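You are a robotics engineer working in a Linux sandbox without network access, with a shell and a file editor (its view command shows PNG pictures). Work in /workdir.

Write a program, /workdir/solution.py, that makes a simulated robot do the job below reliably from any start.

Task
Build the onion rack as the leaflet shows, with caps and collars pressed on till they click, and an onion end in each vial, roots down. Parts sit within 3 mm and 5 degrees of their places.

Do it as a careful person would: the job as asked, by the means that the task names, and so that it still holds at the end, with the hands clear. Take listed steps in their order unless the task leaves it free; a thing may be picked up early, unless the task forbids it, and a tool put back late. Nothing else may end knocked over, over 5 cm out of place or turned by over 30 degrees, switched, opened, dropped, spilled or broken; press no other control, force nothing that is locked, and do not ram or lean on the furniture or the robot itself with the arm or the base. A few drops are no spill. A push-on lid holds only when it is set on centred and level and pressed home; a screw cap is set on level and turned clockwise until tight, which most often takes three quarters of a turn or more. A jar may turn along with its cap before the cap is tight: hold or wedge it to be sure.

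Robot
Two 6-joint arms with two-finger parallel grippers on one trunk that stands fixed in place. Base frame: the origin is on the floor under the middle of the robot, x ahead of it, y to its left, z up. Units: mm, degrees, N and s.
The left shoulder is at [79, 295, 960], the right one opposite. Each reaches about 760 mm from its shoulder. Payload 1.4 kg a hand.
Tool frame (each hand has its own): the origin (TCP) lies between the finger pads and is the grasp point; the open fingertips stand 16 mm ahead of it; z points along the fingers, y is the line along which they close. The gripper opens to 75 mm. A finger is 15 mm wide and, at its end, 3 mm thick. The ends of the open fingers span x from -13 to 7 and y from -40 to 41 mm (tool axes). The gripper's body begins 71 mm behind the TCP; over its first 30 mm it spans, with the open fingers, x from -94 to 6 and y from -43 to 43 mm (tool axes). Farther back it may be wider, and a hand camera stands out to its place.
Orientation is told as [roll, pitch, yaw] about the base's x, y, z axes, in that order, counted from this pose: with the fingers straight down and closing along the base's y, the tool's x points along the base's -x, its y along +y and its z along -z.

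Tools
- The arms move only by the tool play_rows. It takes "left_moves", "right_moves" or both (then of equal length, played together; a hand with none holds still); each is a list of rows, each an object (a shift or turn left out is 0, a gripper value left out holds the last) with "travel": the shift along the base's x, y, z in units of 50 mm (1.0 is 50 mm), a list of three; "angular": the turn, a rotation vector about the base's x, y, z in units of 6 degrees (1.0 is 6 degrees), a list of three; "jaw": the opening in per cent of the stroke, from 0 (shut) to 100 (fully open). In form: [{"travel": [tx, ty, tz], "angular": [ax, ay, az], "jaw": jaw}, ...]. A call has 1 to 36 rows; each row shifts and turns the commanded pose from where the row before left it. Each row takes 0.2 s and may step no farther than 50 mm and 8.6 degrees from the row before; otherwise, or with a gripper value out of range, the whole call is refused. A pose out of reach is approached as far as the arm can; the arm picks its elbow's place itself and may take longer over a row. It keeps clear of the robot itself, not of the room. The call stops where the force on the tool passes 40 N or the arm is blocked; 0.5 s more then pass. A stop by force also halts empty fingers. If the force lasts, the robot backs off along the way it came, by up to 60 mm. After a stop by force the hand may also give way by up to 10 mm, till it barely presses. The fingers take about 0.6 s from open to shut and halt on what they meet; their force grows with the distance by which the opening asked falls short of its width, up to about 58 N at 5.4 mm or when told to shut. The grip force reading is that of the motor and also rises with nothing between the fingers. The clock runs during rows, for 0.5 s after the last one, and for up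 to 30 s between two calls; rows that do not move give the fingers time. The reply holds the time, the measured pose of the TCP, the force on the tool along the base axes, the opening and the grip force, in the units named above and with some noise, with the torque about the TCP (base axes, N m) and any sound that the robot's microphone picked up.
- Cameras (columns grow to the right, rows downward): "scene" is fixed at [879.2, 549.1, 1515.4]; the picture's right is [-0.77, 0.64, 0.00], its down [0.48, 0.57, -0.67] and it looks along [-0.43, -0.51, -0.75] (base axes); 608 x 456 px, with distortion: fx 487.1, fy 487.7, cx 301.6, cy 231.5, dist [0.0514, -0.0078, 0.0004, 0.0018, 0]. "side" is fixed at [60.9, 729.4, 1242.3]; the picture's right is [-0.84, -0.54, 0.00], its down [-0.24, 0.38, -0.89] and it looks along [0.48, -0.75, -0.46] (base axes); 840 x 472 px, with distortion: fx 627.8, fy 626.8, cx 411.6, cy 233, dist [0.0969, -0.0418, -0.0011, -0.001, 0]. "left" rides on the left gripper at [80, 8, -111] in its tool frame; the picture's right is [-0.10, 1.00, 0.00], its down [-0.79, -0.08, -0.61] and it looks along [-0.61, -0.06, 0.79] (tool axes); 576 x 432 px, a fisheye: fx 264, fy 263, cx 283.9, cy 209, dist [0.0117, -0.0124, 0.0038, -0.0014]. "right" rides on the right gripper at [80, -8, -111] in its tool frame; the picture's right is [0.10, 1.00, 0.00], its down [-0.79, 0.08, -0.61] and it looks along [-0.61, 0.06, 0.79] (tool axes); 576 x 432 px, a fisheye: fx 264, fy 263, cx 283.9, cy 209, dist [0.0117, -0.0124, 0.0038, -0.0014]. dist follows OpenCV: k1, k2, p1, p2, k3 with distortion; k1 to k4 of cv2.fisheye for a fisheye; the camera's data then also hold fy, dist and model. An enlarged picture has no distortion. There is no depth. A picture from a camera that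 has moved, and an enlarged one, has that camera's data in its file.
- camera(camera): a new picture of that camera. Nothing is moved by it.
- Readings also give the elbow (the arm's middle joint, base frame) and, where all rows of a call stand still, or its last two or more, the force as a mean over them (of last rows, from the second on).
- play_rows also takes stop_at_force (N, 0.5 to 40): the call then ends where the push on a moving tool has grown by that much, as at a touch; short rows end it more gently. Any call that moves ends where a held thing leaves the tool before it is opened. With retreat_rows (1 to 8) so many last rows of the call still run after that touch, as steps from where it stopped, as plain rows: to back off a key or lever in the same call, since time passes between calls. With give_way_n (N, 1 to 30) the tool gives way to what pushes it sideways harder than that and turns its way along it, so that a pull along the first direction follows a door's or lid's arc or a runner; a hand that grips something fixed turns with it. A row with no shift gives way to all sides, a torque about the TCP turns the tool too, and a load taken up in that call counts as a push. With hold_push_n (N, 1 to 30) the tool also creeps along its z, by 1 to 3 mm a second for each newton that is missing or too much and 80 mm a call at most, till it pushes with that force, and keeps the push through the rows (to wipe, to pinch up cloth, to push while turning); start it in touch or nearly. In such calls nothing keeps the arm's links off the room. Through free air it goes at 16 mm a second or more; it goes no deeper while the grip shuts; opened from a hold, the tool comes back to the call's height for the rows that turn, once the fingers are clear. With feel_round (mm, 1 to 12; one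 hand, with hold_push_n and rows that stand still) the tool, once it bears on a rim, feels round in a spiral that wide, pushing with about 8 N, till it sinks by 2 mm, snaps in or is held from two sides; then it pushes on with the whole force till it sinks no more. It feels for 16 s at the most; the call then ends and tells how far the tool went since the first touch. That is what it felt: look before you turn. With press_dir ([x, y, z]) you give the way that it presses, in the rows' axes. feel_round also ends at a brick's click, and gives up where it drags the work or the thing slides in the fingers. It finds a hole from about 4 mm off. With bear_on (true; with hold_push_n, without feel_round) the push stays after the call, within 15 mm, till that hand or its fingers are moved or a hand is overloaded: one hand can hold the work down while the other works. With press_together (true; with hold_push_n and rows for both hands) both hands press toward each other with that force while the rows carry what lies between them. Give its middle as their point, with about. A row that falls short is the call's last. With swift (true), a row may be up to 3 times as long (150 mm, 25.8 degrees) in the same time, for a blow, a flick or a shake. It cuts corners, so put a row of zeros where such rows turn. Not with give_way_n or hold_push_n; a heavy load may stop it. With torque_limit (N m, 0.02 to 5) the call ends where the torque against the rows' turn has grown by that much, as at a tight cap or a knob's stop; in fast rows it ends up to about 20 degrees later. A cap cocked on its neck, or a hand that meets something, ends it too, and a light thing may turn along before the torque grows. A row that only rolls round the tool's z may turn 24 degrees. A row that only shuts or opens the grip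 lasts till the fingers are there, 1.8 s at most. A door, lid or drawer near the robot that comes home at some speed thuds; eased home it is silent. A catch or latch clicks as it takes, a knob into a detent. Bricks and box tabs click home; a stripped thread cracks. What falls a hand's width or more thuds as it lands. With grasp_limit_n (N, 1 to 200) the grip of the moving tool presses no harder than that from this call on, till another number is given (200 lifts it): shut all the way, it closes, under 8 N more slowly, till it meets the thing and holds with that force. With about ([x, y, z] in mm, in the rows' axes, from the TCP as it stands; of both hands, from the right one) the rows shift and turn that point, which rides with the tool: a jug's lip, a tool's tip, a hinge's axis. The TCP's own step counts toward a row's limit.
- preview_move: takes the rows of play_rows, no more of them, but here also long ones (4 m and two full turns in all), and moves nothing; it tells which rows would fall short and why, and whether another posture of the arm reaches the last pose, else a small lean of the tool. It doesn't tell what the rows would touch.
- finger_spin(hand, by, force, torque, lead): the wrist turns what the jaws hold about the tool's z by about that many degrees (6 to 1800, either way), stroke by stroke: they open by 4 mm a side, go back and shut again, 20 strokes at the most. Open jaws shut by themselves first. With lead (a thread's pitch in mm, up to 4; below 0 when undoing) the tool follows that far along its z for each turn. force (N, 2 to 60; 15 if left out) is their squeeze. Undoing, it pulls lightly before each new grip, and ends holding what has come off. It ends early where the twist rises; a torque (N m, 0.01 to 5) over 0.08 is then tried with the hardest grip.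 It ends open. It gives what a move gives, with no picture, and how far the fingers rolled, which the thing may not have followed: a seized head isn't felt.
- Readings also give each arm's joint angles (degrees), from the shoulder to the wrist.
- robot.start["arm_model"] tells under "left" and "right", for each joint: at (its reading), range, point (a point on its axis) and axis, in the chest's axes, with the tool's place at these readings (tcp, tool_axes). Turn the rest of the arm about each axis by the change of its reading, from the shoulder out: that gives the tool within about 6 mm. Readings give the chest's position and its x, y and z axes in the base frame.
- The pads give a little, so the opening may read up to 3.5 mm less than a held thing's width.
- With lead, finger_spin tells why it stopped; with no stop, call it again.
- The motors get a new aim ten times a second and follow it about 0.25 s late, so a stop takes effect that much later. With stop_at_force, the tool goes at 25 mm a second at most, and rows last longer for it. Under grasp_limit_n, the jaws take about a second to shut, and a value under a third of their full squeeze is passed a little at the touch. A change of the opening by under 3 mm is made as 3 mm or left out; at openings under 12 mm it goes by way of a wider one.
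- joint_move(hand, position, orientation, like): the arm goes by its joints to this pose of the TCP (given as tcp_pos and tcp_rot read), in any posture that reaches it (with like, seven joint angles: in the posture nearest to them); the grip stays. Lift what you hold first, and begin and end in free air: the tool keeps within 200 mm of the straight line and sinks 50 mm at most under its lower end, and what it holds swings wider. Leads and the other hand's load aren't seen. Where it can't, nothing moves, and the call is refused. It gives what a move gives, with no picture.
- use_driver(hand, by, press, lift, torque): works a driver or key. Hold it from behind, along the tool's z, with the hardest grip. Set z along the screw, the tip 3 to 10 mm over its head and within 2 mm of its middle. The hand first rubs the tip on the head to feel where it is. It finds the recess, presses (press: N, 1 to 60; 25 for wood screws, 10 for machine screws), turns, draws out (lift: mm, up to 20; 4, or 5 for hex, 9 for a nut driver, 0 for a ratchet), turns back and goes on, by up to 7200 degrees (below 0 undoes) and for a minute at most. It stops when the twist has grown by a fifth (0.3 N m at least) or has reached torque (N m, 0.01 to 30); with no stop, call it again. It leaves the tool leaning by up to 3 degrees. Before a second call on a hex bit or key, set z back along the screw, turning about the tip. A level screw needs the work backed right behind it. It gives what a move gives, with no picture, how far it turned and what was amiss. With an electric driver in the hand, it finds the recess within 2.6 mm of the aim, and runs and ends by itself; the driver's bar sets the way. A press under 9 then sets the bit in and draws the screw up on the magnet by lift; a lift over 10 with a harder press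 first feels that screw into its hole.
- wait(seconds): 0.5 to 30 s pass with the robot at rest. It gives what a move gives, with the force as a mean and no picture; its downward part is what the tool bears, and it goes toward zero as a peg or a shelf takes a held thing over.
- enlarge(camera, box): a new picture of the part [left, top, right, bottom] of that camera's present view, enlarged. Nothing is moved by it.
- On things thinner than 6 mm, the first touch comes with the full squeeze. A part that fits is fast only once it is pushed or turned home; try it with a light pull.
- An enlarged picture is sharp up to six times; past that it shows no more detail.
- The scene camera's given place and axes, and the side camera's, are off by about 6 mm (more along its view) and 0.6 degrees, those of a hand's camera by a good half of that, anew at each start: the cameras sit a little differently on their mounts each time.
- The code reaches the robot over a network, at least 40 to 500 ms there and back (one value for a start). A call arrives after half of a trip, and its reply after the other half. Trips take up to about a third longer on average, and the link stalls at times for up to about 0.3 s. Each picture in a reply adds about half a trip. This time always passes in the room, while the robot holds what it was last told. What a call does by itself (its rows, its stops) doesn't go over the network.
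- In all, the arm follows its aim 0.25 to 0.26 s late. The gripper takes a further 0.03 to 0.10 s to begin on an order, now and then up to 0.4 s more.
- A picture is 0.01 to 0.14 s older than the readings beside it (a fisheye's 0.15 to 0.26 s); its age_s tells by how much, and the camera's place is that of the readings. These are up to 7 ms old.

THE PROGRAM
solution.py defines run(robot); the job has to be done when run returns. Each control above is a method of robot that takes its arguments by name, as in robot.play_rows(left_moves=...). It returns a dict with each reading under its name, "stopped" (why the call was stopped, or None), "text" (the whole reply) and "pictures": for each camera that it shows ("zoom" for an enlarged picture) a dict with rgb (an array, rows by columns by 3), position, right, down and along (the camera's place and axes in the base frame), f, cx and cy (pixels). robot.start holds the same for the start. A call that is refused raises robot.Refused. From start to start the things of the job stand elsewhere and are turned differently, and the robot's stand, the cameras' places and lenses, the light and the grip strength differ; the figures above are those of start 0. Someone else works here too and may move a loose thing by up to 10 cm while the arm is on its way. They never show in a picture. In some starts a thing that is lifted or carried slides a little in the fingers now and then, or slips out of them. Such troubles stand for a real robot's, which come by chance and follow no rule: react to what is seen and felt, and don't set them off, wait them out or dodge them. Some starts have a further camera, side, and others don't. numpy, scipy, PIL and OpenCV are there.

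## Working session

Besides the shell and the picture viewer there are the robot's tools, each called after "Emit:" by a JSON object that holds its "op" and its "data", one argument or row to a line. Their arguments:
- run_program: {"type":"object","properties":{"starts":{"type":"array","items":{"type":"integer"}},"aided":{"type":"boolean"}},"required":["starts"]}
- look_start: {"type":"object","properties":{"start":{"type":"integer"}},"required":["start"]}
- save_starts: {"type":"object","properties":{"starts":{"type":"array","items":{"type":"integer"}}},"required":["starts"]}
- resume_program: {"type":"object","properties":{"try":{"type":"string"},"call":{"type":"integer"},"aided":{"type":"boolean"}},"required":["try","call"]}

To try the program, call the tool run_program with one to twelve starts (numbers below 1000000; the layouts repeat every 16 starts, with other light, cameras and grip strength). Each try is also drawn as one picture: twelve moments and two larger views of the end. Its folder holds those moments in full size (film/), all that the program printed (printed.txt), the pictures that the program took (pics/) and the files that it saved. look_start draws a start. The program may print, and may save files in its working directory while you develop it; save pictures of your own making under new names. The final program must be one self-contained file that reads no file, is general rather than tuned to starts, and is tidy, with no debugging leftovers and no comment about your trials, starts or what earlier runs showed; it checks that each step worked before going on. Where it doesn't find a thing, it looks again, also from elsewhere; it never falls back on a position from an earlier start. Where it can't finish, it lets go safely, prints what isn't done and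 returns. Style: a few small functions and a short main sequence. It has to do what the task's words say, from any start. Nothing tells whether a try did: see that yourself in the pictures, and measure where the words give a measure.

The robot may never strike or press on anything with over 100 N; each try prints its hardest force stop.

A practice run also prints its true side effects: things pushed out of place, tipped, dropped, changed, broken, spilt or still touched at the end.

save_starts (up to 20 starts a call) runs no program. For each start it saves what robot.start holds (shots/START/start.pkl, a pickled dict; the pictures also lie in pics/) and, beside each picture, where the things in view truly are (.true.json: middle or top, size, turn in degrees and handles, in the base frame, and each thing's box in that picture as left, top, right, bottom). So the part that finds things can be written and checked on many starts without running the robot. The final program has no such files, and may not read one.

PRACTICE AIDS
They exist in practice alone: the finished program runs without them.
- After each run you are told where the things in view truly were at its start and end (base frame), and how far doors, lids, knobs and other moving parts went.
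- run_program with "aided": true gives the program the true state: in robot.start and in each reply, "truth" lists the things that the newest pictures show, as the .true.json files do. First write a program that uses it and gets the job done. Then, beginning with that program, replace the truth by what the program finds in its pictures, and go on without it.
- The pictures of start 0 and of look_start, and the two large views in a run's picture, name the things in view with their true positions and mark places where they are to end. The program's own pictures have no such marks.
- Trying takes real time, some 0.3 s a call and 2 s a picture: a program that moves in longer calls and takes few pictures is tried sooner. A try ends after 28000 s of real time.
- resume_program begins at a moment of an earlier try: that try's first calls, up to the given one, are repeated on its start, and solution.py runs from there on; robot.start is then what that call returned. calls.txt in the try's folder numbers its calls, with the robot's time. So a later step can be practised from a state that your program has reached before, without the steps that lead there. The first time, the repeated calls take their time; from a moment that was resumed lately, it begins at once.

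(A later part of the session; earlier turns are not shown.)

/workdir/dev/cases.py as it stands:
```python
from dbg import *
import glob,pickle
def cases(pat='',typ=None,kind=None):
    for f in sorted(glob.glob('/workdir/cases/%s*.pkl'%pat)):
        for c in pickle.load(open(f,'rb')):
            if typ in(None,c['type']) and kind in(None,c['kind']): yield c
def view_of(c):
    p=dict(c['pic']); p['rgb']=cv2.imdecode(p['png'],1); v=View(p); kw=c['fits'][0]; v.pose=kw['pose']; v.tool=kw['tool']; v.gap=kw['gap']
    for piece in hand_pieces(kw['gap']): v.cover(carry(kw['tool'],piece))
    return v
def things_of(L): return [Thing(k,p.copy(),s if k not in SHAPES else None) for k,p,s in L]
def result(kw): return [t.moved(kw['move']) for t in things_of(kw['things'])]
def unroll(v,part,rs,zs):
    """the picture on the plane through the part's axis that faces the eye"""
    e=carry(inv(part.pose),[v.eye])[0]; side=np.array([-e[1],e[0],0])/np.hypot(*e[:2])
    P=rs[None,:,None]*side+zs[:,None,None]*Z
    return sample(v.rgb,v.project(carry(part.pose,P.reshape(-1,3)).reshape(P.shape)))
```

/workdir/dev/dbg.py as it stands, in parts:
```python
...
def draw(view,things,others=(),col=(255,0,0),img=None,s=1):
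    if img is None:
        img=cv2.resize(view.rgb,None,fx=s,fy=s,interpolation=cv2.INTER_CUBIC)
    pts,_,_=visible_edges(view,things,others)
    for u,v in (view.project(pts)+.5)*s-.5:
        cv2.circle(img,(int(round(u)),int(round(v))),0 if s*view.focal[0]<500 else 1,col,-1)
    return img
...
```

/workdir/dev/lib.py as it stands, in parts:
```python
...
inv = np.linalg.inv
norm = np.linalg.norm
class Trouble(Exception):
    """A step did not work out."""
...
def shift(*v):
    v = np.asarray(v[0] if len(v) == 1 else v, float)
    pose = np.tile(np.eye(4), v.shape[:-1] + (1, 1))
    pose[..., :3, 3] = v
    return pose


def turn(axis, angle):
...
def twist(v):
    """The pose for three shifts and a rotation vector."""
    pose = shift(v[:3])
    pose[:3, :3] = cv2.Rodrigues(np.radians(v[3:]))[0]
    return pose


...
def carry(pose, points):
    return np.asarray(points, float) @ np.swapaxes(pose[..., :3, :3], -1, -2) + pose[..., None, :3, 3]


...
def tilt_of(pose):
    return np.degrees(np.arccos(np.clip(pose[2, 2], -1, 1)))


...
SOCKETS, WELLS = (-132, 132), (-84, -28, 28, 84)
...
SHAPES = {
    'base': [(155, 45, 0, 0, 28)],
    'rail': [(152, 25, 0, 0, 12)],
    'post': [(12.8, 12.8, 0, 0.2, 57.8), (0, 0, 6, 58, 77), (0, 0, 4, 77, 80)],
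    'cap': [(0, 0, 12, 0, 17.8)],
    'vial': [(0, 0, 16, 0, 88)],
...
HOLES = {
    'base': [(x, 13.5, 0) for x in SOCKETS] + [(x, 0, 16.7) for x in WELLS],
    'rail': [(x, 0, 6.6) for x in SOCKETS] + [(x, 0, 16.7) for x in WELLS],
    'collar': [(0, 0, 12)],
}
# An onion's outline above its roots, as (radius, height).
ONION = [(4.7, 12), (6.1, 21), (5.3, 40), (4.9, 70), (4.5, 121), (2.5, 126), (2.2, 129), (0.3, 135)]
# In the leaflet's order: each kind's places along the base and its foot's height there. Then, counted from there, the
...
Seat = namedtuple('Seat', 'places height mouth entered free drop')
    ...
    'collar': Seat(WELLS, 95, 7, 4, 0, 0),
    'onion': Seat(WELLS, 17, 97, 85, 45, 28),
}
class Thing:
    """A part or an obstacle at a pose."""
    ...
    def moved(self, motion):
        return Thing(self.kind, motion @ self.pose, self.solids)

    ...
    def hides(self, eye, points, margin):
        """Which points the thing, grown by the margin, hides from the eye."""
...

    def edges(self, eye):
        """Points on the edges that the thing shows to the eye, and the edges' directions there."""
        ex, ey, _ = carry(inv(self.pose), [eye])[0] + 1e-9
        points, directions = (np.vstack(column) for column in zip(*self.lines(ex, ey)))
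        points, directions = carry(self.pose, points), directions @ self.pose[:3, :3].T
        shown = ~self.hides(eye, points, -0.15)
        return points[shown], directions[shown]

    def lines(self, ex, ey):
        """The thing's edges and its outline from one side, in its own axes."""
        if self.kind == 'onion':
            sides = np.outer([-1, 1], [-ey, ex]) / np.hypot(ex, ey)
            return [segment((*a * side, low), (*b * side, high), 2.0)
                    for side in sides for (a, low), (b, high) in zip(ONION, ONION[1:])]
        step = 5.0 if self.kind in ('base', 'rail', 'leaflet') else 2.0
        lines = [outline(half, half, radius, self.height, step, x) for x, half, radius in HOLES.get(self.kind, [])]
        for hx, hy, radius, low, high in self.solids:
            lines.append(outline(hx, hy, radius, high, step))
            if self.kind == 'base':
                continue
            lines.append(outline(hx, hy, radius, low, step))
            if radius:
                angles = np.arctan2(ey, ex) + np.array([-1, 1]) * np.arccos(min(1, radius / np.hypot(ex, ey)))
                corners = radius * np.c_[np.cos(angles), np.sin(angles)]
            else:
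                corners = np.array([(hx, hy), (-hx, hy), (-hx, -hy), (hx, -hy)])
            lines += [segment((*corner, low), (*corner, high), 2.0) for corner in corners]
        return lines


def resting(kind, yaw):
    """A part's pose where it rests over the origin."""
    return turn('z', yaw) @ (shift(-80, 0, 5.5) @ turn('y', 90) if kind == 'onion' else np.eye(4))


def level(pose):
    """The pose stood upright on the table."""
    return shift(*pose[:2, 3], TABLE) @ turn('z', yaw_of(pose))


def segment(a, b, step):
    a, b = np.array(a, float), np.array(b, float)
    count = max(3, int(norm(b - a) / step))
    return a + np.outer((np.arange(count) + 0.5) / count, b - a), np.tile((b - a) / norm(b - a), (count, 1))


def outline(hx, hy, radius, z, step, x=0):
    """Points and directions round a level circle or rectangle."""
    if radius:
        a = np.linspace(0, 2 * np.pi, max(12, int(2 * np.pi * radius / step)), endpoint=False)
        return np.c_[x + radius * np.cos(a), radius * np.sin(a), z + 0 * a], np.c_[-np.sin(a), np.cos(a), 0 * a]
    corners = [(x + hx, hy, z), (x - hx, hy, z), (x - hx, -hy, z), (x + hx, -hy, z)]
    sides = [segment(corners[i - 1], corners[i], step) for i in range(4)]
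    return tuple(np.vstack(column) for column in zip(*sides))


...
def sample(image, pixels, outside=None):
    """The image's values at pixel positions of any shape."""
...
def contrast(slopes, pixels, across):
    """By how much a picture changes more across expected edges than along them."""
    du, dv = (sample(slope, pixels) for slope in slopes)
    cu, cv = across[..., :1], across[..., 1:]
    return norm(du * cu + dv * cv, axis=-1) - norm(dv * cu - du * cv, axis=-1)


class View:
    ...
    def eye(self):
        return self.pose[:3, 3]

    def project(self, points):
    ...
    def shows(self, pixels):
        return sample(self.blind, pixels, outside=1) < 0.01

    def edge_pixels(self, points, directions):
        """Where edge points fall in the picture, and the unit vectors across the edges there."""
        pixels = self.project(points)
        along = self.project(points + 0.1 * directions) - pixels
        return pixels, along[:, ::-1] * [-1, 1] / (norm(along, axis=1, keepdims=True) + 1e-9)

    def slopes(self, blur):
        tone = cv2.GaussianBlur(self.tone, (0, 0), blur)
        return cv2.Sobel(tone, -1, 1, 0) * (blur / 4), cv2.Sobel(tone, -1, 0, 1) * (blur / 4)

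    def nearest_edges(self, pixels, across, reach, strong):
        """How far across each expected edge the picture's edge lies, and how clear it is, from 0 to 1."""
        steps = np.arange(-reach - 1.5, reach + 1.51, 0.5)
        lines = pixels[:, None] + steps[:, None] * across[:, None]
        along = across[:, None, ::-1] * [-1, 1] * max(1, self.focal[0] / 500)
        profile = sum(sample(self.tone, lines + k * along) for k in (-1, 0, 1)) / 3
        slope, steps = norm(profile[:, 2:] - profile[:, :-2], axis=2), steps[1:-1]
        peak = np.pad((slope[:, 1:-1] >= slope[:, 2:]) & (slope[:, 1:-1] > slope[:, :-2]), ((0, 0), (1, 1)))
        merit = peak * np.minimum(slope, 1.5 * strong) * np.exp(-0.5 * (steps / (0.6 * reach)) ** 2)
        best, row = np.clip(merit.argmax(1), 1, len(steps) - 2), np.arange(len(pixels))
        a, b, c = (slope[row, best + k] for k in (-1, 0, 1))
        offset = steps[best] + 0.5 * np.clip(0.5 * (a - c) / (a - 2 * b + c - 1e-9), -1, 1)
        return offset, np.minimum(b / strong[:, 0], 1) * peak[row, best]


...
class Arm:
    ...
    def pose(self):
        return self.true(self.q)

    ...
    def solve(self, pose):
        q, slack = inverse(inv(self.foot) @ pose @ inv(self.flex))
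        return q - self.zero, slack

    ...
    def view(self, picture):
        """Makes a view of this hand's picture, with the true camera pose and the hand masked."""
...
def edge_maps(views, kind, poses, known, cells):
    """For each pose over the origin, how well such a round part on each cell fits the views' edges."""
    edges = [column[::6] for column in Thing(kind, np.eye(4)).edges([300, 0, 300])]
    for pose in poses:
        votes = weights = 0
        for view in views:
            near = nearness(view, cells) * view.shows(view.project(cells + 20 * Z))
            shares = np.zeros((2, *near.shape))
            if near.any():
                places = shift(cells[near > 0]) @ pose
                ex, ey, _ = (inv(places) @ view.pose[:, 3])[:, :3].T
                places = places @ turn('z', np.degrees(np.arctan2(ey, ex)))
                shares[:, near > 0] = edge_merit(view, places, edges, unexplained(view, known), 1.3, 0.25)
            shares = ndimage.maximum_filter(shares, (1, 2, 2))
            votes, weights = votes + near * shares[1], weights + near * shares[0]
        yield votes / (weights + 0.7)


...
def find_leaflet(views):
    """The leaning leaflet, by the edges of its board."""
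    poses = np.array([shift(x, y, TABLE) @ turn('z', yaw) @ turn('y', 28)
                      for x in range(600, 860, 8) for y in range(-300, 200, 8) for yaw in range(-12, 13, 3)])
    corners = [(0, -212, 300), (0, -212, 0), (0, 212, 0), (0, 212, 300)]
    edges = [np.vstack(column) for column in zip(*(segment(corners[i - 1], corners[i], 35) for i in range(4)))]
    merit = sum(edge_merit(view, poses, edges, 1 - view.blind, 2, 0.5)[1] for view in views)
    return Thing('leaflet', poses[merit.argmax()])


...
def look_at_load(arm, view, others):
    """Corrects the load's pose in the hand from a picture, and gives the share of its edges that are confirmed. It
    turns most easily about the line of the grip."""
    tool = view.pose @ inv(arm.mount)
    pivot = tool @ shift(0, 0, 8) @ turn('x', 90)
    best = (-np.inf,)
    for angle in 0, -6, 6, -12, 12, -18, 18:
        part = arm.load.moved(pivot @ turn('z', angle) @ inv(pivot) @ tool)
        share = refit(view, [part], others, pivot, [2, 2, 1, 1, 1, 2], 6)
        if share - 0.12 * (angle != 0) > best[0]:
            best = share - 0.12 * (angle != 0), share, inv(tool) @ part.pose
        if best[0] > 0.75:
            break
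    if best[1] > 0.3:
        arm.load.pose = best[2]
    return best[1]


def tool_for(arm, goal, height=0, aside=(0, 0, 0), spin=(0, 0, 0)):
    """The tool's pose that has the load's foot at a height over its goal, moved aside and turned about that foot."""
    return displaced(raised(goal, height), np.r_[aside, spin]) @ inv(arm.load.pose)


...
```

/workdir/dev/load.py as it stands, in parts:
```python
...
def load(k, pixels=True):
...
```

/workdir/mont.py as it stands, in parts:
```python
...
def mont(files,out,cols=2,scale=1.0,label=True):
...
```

View /tmp/m1.png

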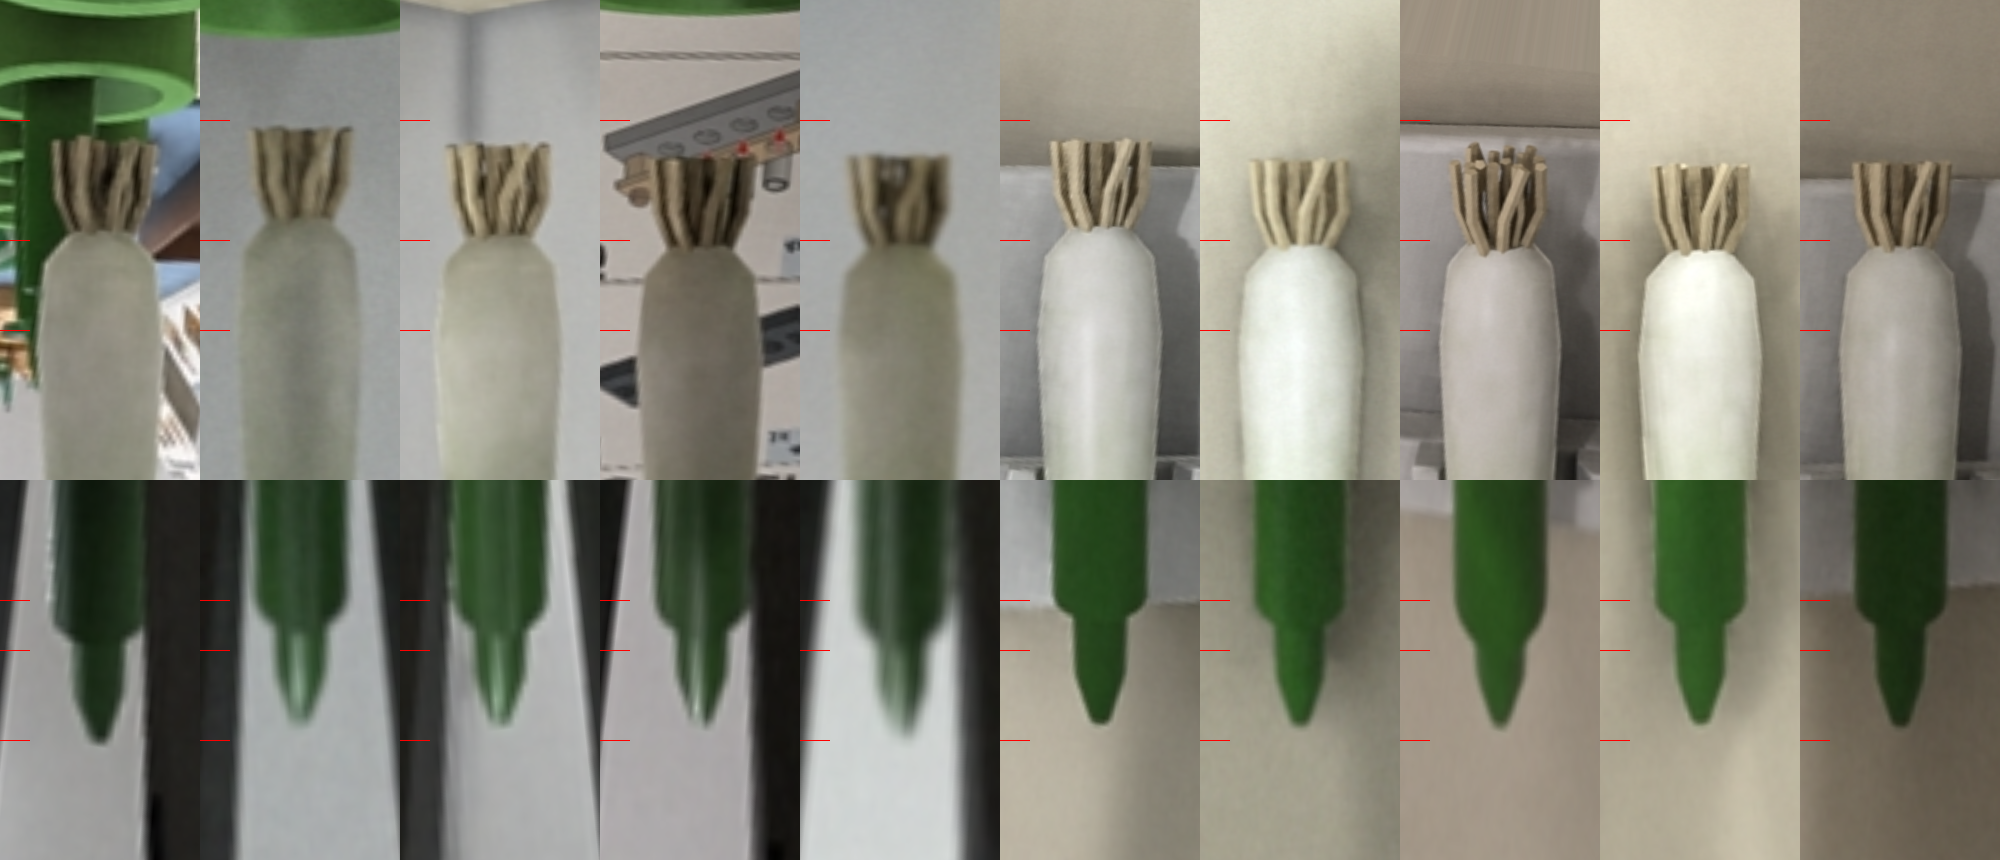

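```bash
cd /workdir && python3 - <<'EOF'
p='src/2_parts.py'; s=open(p).read()
s=s.replace("""# An onion's outline above its roots, as (radius, height).
ONION = [(4.7, 12), (6.1, 21), (5.3, 40), (4.9, 70), (4.5, 121), (2.5, 126), (2.2, 129), (0.3, 135)]""",
"""# An onion's outline from its roots up, and the rings that show in a vial's glass, as (radius, height).
ONION = [(5.2, 0.3), (5, 4), (3.2, 8.9), (5.7, 12.3), (6.4, 20.4), (5.5, 40), (5.1, 70), (4.75, 122.6), (2.6, 124.3),
         (2.45, 129), (0.7, 135)]
VIAL = [(16, 4.2), (13.5, 4.2), (16, 88), (13.5, 87.5)]""")
s=s.replace("'onion': Seat(WELLS, 17, 97, 85, 45, 28)","'onion': Seat(WELLS, 18, 96, 84, 45, 27)")
a=s.index("    def edges(self, eye):"); b=s.index("def resting(")
s=s[:a]+'''    def edges(self, eye):
        """Points on the edges that the thing shows to the eye, and the edges' directions there."""
        ex, ey, _ = carry(inv(self.pose), [eye])[0] + 1e-9
        points, directions = joined(self.lines(ex, ey))
        shown = ~self.hides(eye, carry(self.pose, points), -0.15)
        lines = [(points[shown], directions[shown])]
        if self.kind == 'vial':
            lines += [outline(0, 0, radius, z, 3 if z < 10 else 2) for radius, z in VIAL]
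            lines += [segment((*side, 8), (*side, 86), 2.5) for side in flanks(13.5, ex, ey)]
        points, directions = joined(lines)
        return carry(self.pose, points), directions @ self.pose[:3, :3].T

    def lines(self, ex, ey):
        """The thing's edges and its outline from one side, in its own axes."""
        if self.kind == 'onion':
            return [outline(0, 0, 4.7, 0, 2)] + [segment((*a * side, low), (*b * side, high), 3)
                    for side in flanks(1, ex, ey) for (a, low), (b, high) in zip(ONION, ONION[1:])]
        step = 5.0 if self.kind in ('base', 'rail') else 2.0
        lines = [outline(half, half, radius, self.height, step, x) for x, half, radius in HOLES.get(self.kind, [])]
        for hx, hy, radius, low, high in self.solids:
            if self.kind != 'vial':
                lines.append(outline(hx, hy, radius, high, step))
            if self.kind != 'base':
                corners = flanks(radius, ex, ey) if radius else [(hx, hy), (-hx, hy), (-hx, -hy), (hx, -hy)]
                lines += [segment((*corner, low), (*corner, high), 2.0) for corner in corners]
                lines.append(outline(hx, hy, radius, low, step))
        return lines


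def joined(pieces):
    return [np.vstack(column) for column in zip(*pieces)]


def flanks(radius, ex, ey):
    """The two points of a circle that make its outline, seen from a point in its plane."""
    angles = np.arctan2(ey, ex) + np.array([-1, 1]) * np.arccos(min(1, radius / np.hypot(ex, ey)))
    return radius * np.c_[np.cos(angles), np.sin(angles)]


'''+s[b:]
s=s.replace('''    sides = [segment(corners[i - 1], corners[i], step) for i in range(4)]
    return tuple(np.vstack(column) for column in zip(*sides))''','''    return joined(segment(corners[i - 1], corners[i], step) for i in range(4))''')
open(p,'w').write(s)

p='src/3_vision.py'; s=open(p).read()
a=s.index("    def nearest_edges(")
s=s[:a]+'''    def edges_across(self, pixels, across, strong, reach):
        """The few clearest edges of the picture across each expected edge: how far across they lie, and how clear
        they are, from 0 to 1."""
        steps = np.arange(-reach - 1.5, reach + 1.51, 0.5)
        lines = pixels[:, None] + steps[:, None] * across[:, None]
        along = across[:, None, ::-1] * [-1, 1] * max(0.7, self.focal[0] / 600)
        profile = sum(sample(self.tone, lines + k * along) for k in range(-2, 3)) / 5
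        slope = norm(profile[:, 2:] - profile[:, :-2], axis=2) / strong
        a, b, c = slope[:, :-2], slope[:, 1:-1], slope[:, 2:]
        offset = steps[2:-2] + 0.5 * np.clip(0.5 * (a - c) / (a - 2 * b + c - 1e-9), -1, 1)
        peaks = b * (b >= c) * (b > a)
        best = np.argsort(-peaks, axis=1)[:, :6]
        return np.take_along_axis(offset, best, 1), np.minimum(np.take_along_axis(peaks, best, 1), 1)


def visible_edges(view, things, others):
    """The things' edge points that neither they, the others nor the hand hide, and the contrast to expect."""
    found = []
    for thing in things:
        points, directions = thing.edges(view.eye)
        shown = view.shows(view.project(points))
        for other in (*things, *others):
            if other is not thing and shown.any():
                shown &= ~other.hides(view.eye, points, -0.15 if other in things else 1.5)
        found.append((points[shown], directions[shown], np.full((shown.sum(), 1), FAINT if thing.kind == 'vial' else 0.4)))
    return joined(found)


FAINT = 0.15


def slide_edges(view, pixels, across, strong, reach):
    """Slides the expected edges over the picture. Gives the slide at which most of them meet an edge, and its merit."""
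    stride = max(1.5, reach / 12)
    steps = stride * np.arange(-np.ceil(reach / stride), np.ceil(reach / stride) + 1)
    slides = np.stack(np.meshgrid(steps, steps), -1).reshape(-1, 2)
    at = pixels + slides[:, None]
    merit = np.clip(contrast(view.slopes(max(1, 0.6 * stride)), at, across) / strong[:, 0] / 2, -1, 1) * view.shows(at)
    merit = merit.mean(1) * (1 - 0.1 * (norm(slides, axis=1) / (reach + stride)) ** 2)
    return slides[merit.argmax()], merit.max()


def settle(x, rates, offsets, clear, widths, tries):
    """Moves parameters that are expected to be 0 +- 1 till the expected edges lie on edges of the picture, from several
    starts and with ever narrower tolerance. Gives the best outcome, its merit, and the share of confirmed edges."""
    count, tight = len(rates), widths[-1]
    scatter = np.linalg.cholesky(inv(np.eye(6) + rates.T @ rates / (count * (1.5 * widths[0]) ** 2)))
    steps = np.random.default_rng(0).normal(size=(tries, 6)) @ scatter.T * (np.arange(tries) > 0)[:, None]
    for width in np.repeat(widths, 2):
        misses = offsets - (steps @ rates.T)[..., None]
        pulls = clear * np.exp(-0.5 * (misses / width) ** 2)
        weights = pulls / (pulls.sum(2, keepdims=True) + 0.15) * NEFF / count / (0.7 * width) ** 2
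        stiffness = (weights.sum(2)[:, None] * rates.T) @ rates + np.eye(6)
        steps = np.linalg.solve(stiffness, ((weights * offsets).sum(2) @ rates - x)[..., None])[..., 0]
    misses = offsets - (steps @ rates.T)[..., None]
    shares = (clear / (1 + (misses / (1.4 * tight)) ** 4)).max(2).mean(1)
    merits = shares - np.minimum((x + steps) ** 2, 16).sum(1) / PRIOR
    best = merits.argmax()
    return x + steps[best], merits[best], shares[best]


NEFF, PRIOR, TURN = 40, 150, 0.05


def align(view, things, pivot, spread, reach, others=(), turns=(0,)):
    """Fits things, as one body, to a picture.

    They may shift and turn about the pivot pose's axes by about spread (three mm, three degrees); they are looked
    for within reach mm and at the given turns about the pivot's z. Returns the motion that puts them right and
    the share of their edges that the picture then confirms.
    """
    scale = view.focal[0] / np.mean([norm(thing.middle - view.eye) for thing in things])
    tight, loose = np.hypot(0.45, 0.17 * scale), max(1.5, scale, reach * scale / 12)

    def motion(x, angle):
        return pivot @ twist(x * spread) @ turn('z', angle) @ inv(pivot)

    def expect(x, angle):
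        move = motion(x, angle)
        points, directions, strong = visible_edges(view, [thing.moved(move) for thing in things], others)
        if len(points) < 20:
            raise Trouble('out of sight')
        pixels, across = view.edge_pixels(points, directions)
        rates = [view.project(carry(motion(x + 0.01 * e, angle) @ inv(move), points)) - pixels for e in np.eye(6)]
        return pixels, across, strong, np.stack(rates, 2) / 0.01

    def start(angle):
        pixels, across, strong, rates = expect(np.zeros(6), angle)
        slide, merit = slide_edges(view, pixels, across, strong, reach * scale)
        rates, wanted = rates.reshape(-1, 6), np.tile(slide, len(pixels))
        stiffness = rates.T @ rates + len(pixels) * (0.5 * loose) ** 2 * np.eye(6)
        return merit + (angle == 0), angle, np.linalg.solve(stiffness, rates.T @ wanted)

    def finish(angle, x):
        for width, tries in (loose, 40), (np.sqrt(loose * tight), 10), (tight, 1):
            pixels, across, strong, rates = expect(x, angle)
            found = view.edges_across(pixels, across, strong, 5 * width)
            x, merit, share = settle(x, np.einsum('ni,nik->nk', across, rates), *found, np.geomspace(width, tight, 4), tries)
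        return merit - TURN * (angle != 0), float(share), motion(x, angle)

    try:
        fits = [finish(angle, x) for _, angle, x in sorted(map(start, turns), key=lambda first: -first[0])[:4]]
    except Trouble:
        return np.eye(4), 0.0
    _, share, move = max(fits, key=lambda fit: fit[0])
    return move, share


def refit(view, things, others, pivot, spread, reach, turns=(0,), least=0.0):
    """Corrects the poses of things, as one body, if a picture confirms at least a share of their edges. Returns
    the share that it confirms."""
    move, share = align(view, things, pivot, spread, reach, others, turns)
    if share >= least:
        for thing in things:
            thing.pose = move @ thing.pose
    return share
'''
s=s.replace('''    def slopes(self, blur):
        tone = cv2.GaussianBlur(self.tone, (0, 0), blur)
        return cv2.Sobel(tone, -1, 1, 0) * (blur / 4), cv2.Sobel(tone, -1, 0, 1) * (blur / 4)
''','''    def slopes(self, blur):
        tone = cv2.GaussianBlur(self.tone, (0, 0), blur)
        return cv2.Sobel(tone, -1, 1, 0) * (blur / 4), cv2.Sobel(tone, -1, 0, 1) * (blur / 4)
''')
open(p,'w').write(s)
p='src/6_find.py'; s=open(p).read()
s=s.replace("edges = [np.vstack(column) for column in zip(*(segment(corners[i - 1], corners[i], 35) for i in range(4)))]","edges = joined(segment(corners[i - 1], corners[i], 35) for i in range(4))")
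s=s.replace("edges = [column[::6] for column in Thing(kind, np.eye(4)).edges([300, 0, 300])]","edges = [column[::6] for column in Thing('can', np.eye(4), SHAPES[kind]).edges([300, 0, 300])]")
open(p,'w').write(s)
p='src/8_handle.py'; s=open(p).read()
a=s.index("    tool = view.pose @ inv(arm.mount)"); b=s.index("def tool_for(")
s=s[:a]+'''    tool = view.pose @ inv(arm.mount)
    part, pivot = arm.load.moved(tool), tool @ shift(0, 0, 8) @ turn('x', 90)
    share = refit(view, [part], others, pivot, [3, 3, 1, 1, 1, 2], 7, range(-20, 21, 5), least=0.3)
    arm.load.pose = inv(tool) @ part.pose
    return share


'''+s[b:]
open(p,'w').write(s)
EOF
./build.sh dev/logger.py dev/hooks.py; cd dev; cat > bench_sight.py <<'EOF'
"""bench_sight.py [kinds] [NAME=value...]: errors of the load's place relative to the rack, old and new"""
from cases import *
import lib,time
from multiprocessing import Pool
KN={'post':'square post','rail':'vial rail','vial':'growing vial','onion':'green onion end','cap':'post cap','collar':'vial collar'}
def error(c,load,base):
    b=c['base']; B=shift(*b['centre'][:2],740)@turn('z',b['yaw'])
    if B[:3,0]@base[:3,0]<0: B=B@turn('z',180)
    T=[t for t in c['truth'] if t['name']==KN[load.kind]]
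    if not T: return None
    E=[carry(base@inv(B),[t['centre']])[0]-load.middle for t in T]; k=np.argmin(norm(E,axis=1)); e=E[k]
    if norm(e)>22: return None
    t=c['fits'][0]['tool']; y=t[:3,1]*[1,1,0]; y/=norm(y); f=np.cross(y,Z)
    return np.array([e@f,e@y,e[2],T[k]['tilt']-tilt_of(load.pose)])
def one(c):
    cv2.setNumThreads(1)
    F=c['fits']; v=view_of(c); t0=time.time()
    old=max(F[:-1],key=lambda k:k['share']-.12*(k is not F[0])); eo=error(c,result(old)[0],result(F[-1])[0].pose)
    if eo is None: return None
    class A: pass
    a=A(); a.mount=inv(v.tool)@v.pose; a.load=things_of(F[0]['things'])[0].moved(inv(v.tool)); rack=things_of(F[-1]['things'])
    s1=lib.look_at_load(a,v,rack); held=a.load.moved(v.tool)
    s2=lib.refit(v,rack,[held],F[-1]['pivot'],F[-1]['spread'],F[-1]['reach'])
    return c['key'][-2:],c['n'],c['kind'],eo,error(c,held,rack[0].pose),s1,s2,time.time()-t0
if __name__=='__main__':
    kinds=[a for a in sys.argv[1:] if a in KN] or list(KN); pat=([a for a in sys.argv[1:] if a[0]=='0'] or [''])[0]
    for a in sys.argv[1:]:
        if '=' in a: setattr(lib,a.split('=')[0],float(a.split('=')[1]))
    for kind in kinds:
        with Pool(2) as P: R=[r for r in P.imap(one,cases(pat,'sight',kind)) if r and r[4] is not None]
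        eo,en=np.array([r[3] for r in R]),np.array([r[4] for r in R])
        print(kind,len(R),'old mean',eo.mean(0),'sd',eo.std(0),'| new mean',en.mean(0),'sd',en.std(0),'shares',np.percentile([r[5:7] for r in R],[5,50],axis=0).T.ravel(),'%.1fs'%np.mean([r[7] for r in R]))
        print('   worst',*['%s:%d%s%.2f/%.2f'%(r[0],r[1],r[4].round().astype(int).tolist(),r[5],r[6]) for r in sorted(R,key=lambda r:-norm(r[4]))[:5]],flush=True)
EOF
export OMP_NUM_THREADS=1 OPENBLAS_NUM_THREADS=1; time python3 bench_sight.py
```

```text
post 52 old mean [-0.05  0.09 -1.37 -0.46] sd [2.81 0.65 1.09 1.2 ] | new mean [-0.77  0.28 -0.68 -0.39] sd [1.37 0.55 0.69 0.61] shares [0.72 0.79 0.79 0.96] 0.3s
   worst 33:83[-6, 0, -2, -2]0.71/0.89 33:76[-5, 0, -1, -2]0.69/0.76 36:51[2, -1, -3, -1]0.71/0.95 34:73[-3, -1, 0, 0]0.79/0.94 36:53[1, 0, -3, 0]0.72/0.96
rail 16 old mean [ 0.5  -0.01  0.59 -0.36] sd [1.68 0.93 2.14 4.6 ] | new mean [ 0.28  0.09  0.88 -0.44] sd [1.22 0.78 2.55 6.27] shares [0.7  0.8  0.67 0.78] 0.4s
   worst 32:91[2, -1, 8, -21]0.72/0.68 32:93[3, -2, 7, 14]0.75/0.65 39:93[-3, 1, -2, 0]0.79/0.73 39:95[0, 1, 0, 1]0.78/0.79 35:105[1, 1, 0, 0]0.80/0.77
vial 89 old mean [-5.22 -0.15  1.38 -0.42] sd [3.56 1.07 1.8  1.46] | new mean [-2.8  -0.13  0.72 -0.11] sd [3.11 0.84 1.73 1.57] shares [0.6  0.71 0.59 0.67] 0.5s
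   worst 36:397[-12, 0, 5, 2]0.58/0.63 36:406[-11, -1, 4, 4]0.59/0.63 36:399[-10, -1, 1, 5]0.66/0.64 34:221[-10, 1, 6, -3]0.64/0.67 36:435[-9, -1, 2, 5]0.67/0.63
onion 50 old mean [0.8  0.8  0.96 0.02] sd [3.4  1.55 2.76 1.19] | new mean [-2.14  0.65 -0.34 -1.82] sd [2.83 1.43 2.57 1.72] shares [0.77 0.85 0.27 0.57] 0.3s
   worst 34:493[-16, 3, 3, -3]0.88/0.24 38:631[1, 4, -9, -2]0.88/0.29 38:730[2, 3, -9, -2]0.86/0.29 35:731[-9, 3, 2, 1]0.88/0.42 38:787[-2, 5, -8, -2]0.88/0.27
cap 34 old mean [-1.19 -0.24  0.85 -0.28] sd [1.02 0.96 0.86 1.06] | new mean [-0.87  0.09  0.55 -1.45] sd [0.99 0.82 0.89 1.52] shares [0.88 0.93 0.36 0.62] 0.2s
   worst 32:503[-2, 0, 2, -4]0.93/0.36 32:447[-2, 0, 2, -3]0.93/0.36 32:279[0, 0, 2, -4]0.94/0.35 32:167[-2, 0, 2, -3]0.94/0.34 32:391[-1, 0, 2, -3]0.93/0.37
collar 36 old mean [-0.11  0.16 -0.17  0.19] sd [1.19 0.52 1.08 0.58] | new mean [-0.49 -0.17  0.25  0.04] sd [0.74 0.68 0.54 0.68] shares [0.66 0.71 0.59 0.67] 0.4s
   worst 38:498[-2, 1, 1, 0]0.66/0.62 34:378[-2, -1, 1, 1]0.76/0.65 34:376[-1, -2, 0, -1]0.75/0.62 38:580[-1, -1, 1, 1]0.65/0.64 38:578[-1, -1, 1, 0]0.68/0.62
real	0m56.968s
user	1m38.068s
sys	0m12.622s
```

```bash
cd /workdir/dev && python3 - <<'EOF'
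s=open('bench_sight.py').read()
s=s.replace("""    s1=lib.look_at_load""","""    if '-t' in sys.argv:
        held=a.load.moved(v.tool); e=error(c,held,result(F[-1])[0].pose)
        if e is None: return None
        y=v.tool[:3,1]*[1,1,0]; y/=norm(y); f=np.cross(y,Z); r=np.random.default_rng(c['n']).normal(size=2)*2
        a.load=held.moved(inv(v.tool)@shift((e[0]+r[0])*f+(e[2]+r[1])*Z))
    s1=lib.look_at_load""")
s=s.replace("return c['key'][-2:],c['n'],c['kind'],eo,error(c,held,rack[0].pose),s1,s2,time.time()-t0","return c['key'][-2:],c['n'],c['kind'],eo,error(c,held,rack[0].pose),s1,s2,time.time()-t0,draw(v,rack,[held],(255,255,0),draw(v,[held],rack))")
s=s.replace(",flush=True)",",flush=True)\n        mont([r[8] for r in sorted(R,key=lambda r:-norm(r[4]))[:8]],'/tmp/m1.png',4,.9)")
open('bench_sight.py','w').write(s)
EOF
export OMP_NUM_THREADS=1 OPENBLAS_NUM_THREADS=1; python3 bench_sight.py post vial -t
```

```text
post 52 old mean [-0.05  0.09 -1.37 -0.46] sd [2.81 0.65 1.09 1.2 ] | new mean [-0.62  0.27 -0.57 -0.24] sd [0.98 0.55 0.64 0.72] shares [0.72 0.8  0.79 0.96] 0.3s
   worst 33:103[-3, 1, -1, 3]0.84/0.79 36:51[2, -1, -3, -1]0.71/0.95 34:73[-3, -1, 0, 0]0.80/0.94 36:53[1, 0, -3, 0]0.72/0.96 34:75[-2, -1, -1, 0]0.85/0.95
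vial 89 old mean [-5.22 -0.15  1.38 -0.42] sd [3.56 1.07 1.8  1.46] | new mean [-1.21 -0.1  -0.08 -0.29] sd [1.19 0.8  0.61 0.7 ] shares [0.65 0.74 0.59 0.67] 0.5s
   worst 36:415[-5, -1, 1, 2]0.70/0.62 34:159[-4, 0, 0, 1]0.74/0.85 37:315[-3, -1, -2, 2]0.70/0.68 36:433[-3, -1, 1, 2]0.72/0.62 38:414[-3, -2, 0, 1]0.70/0.57
```

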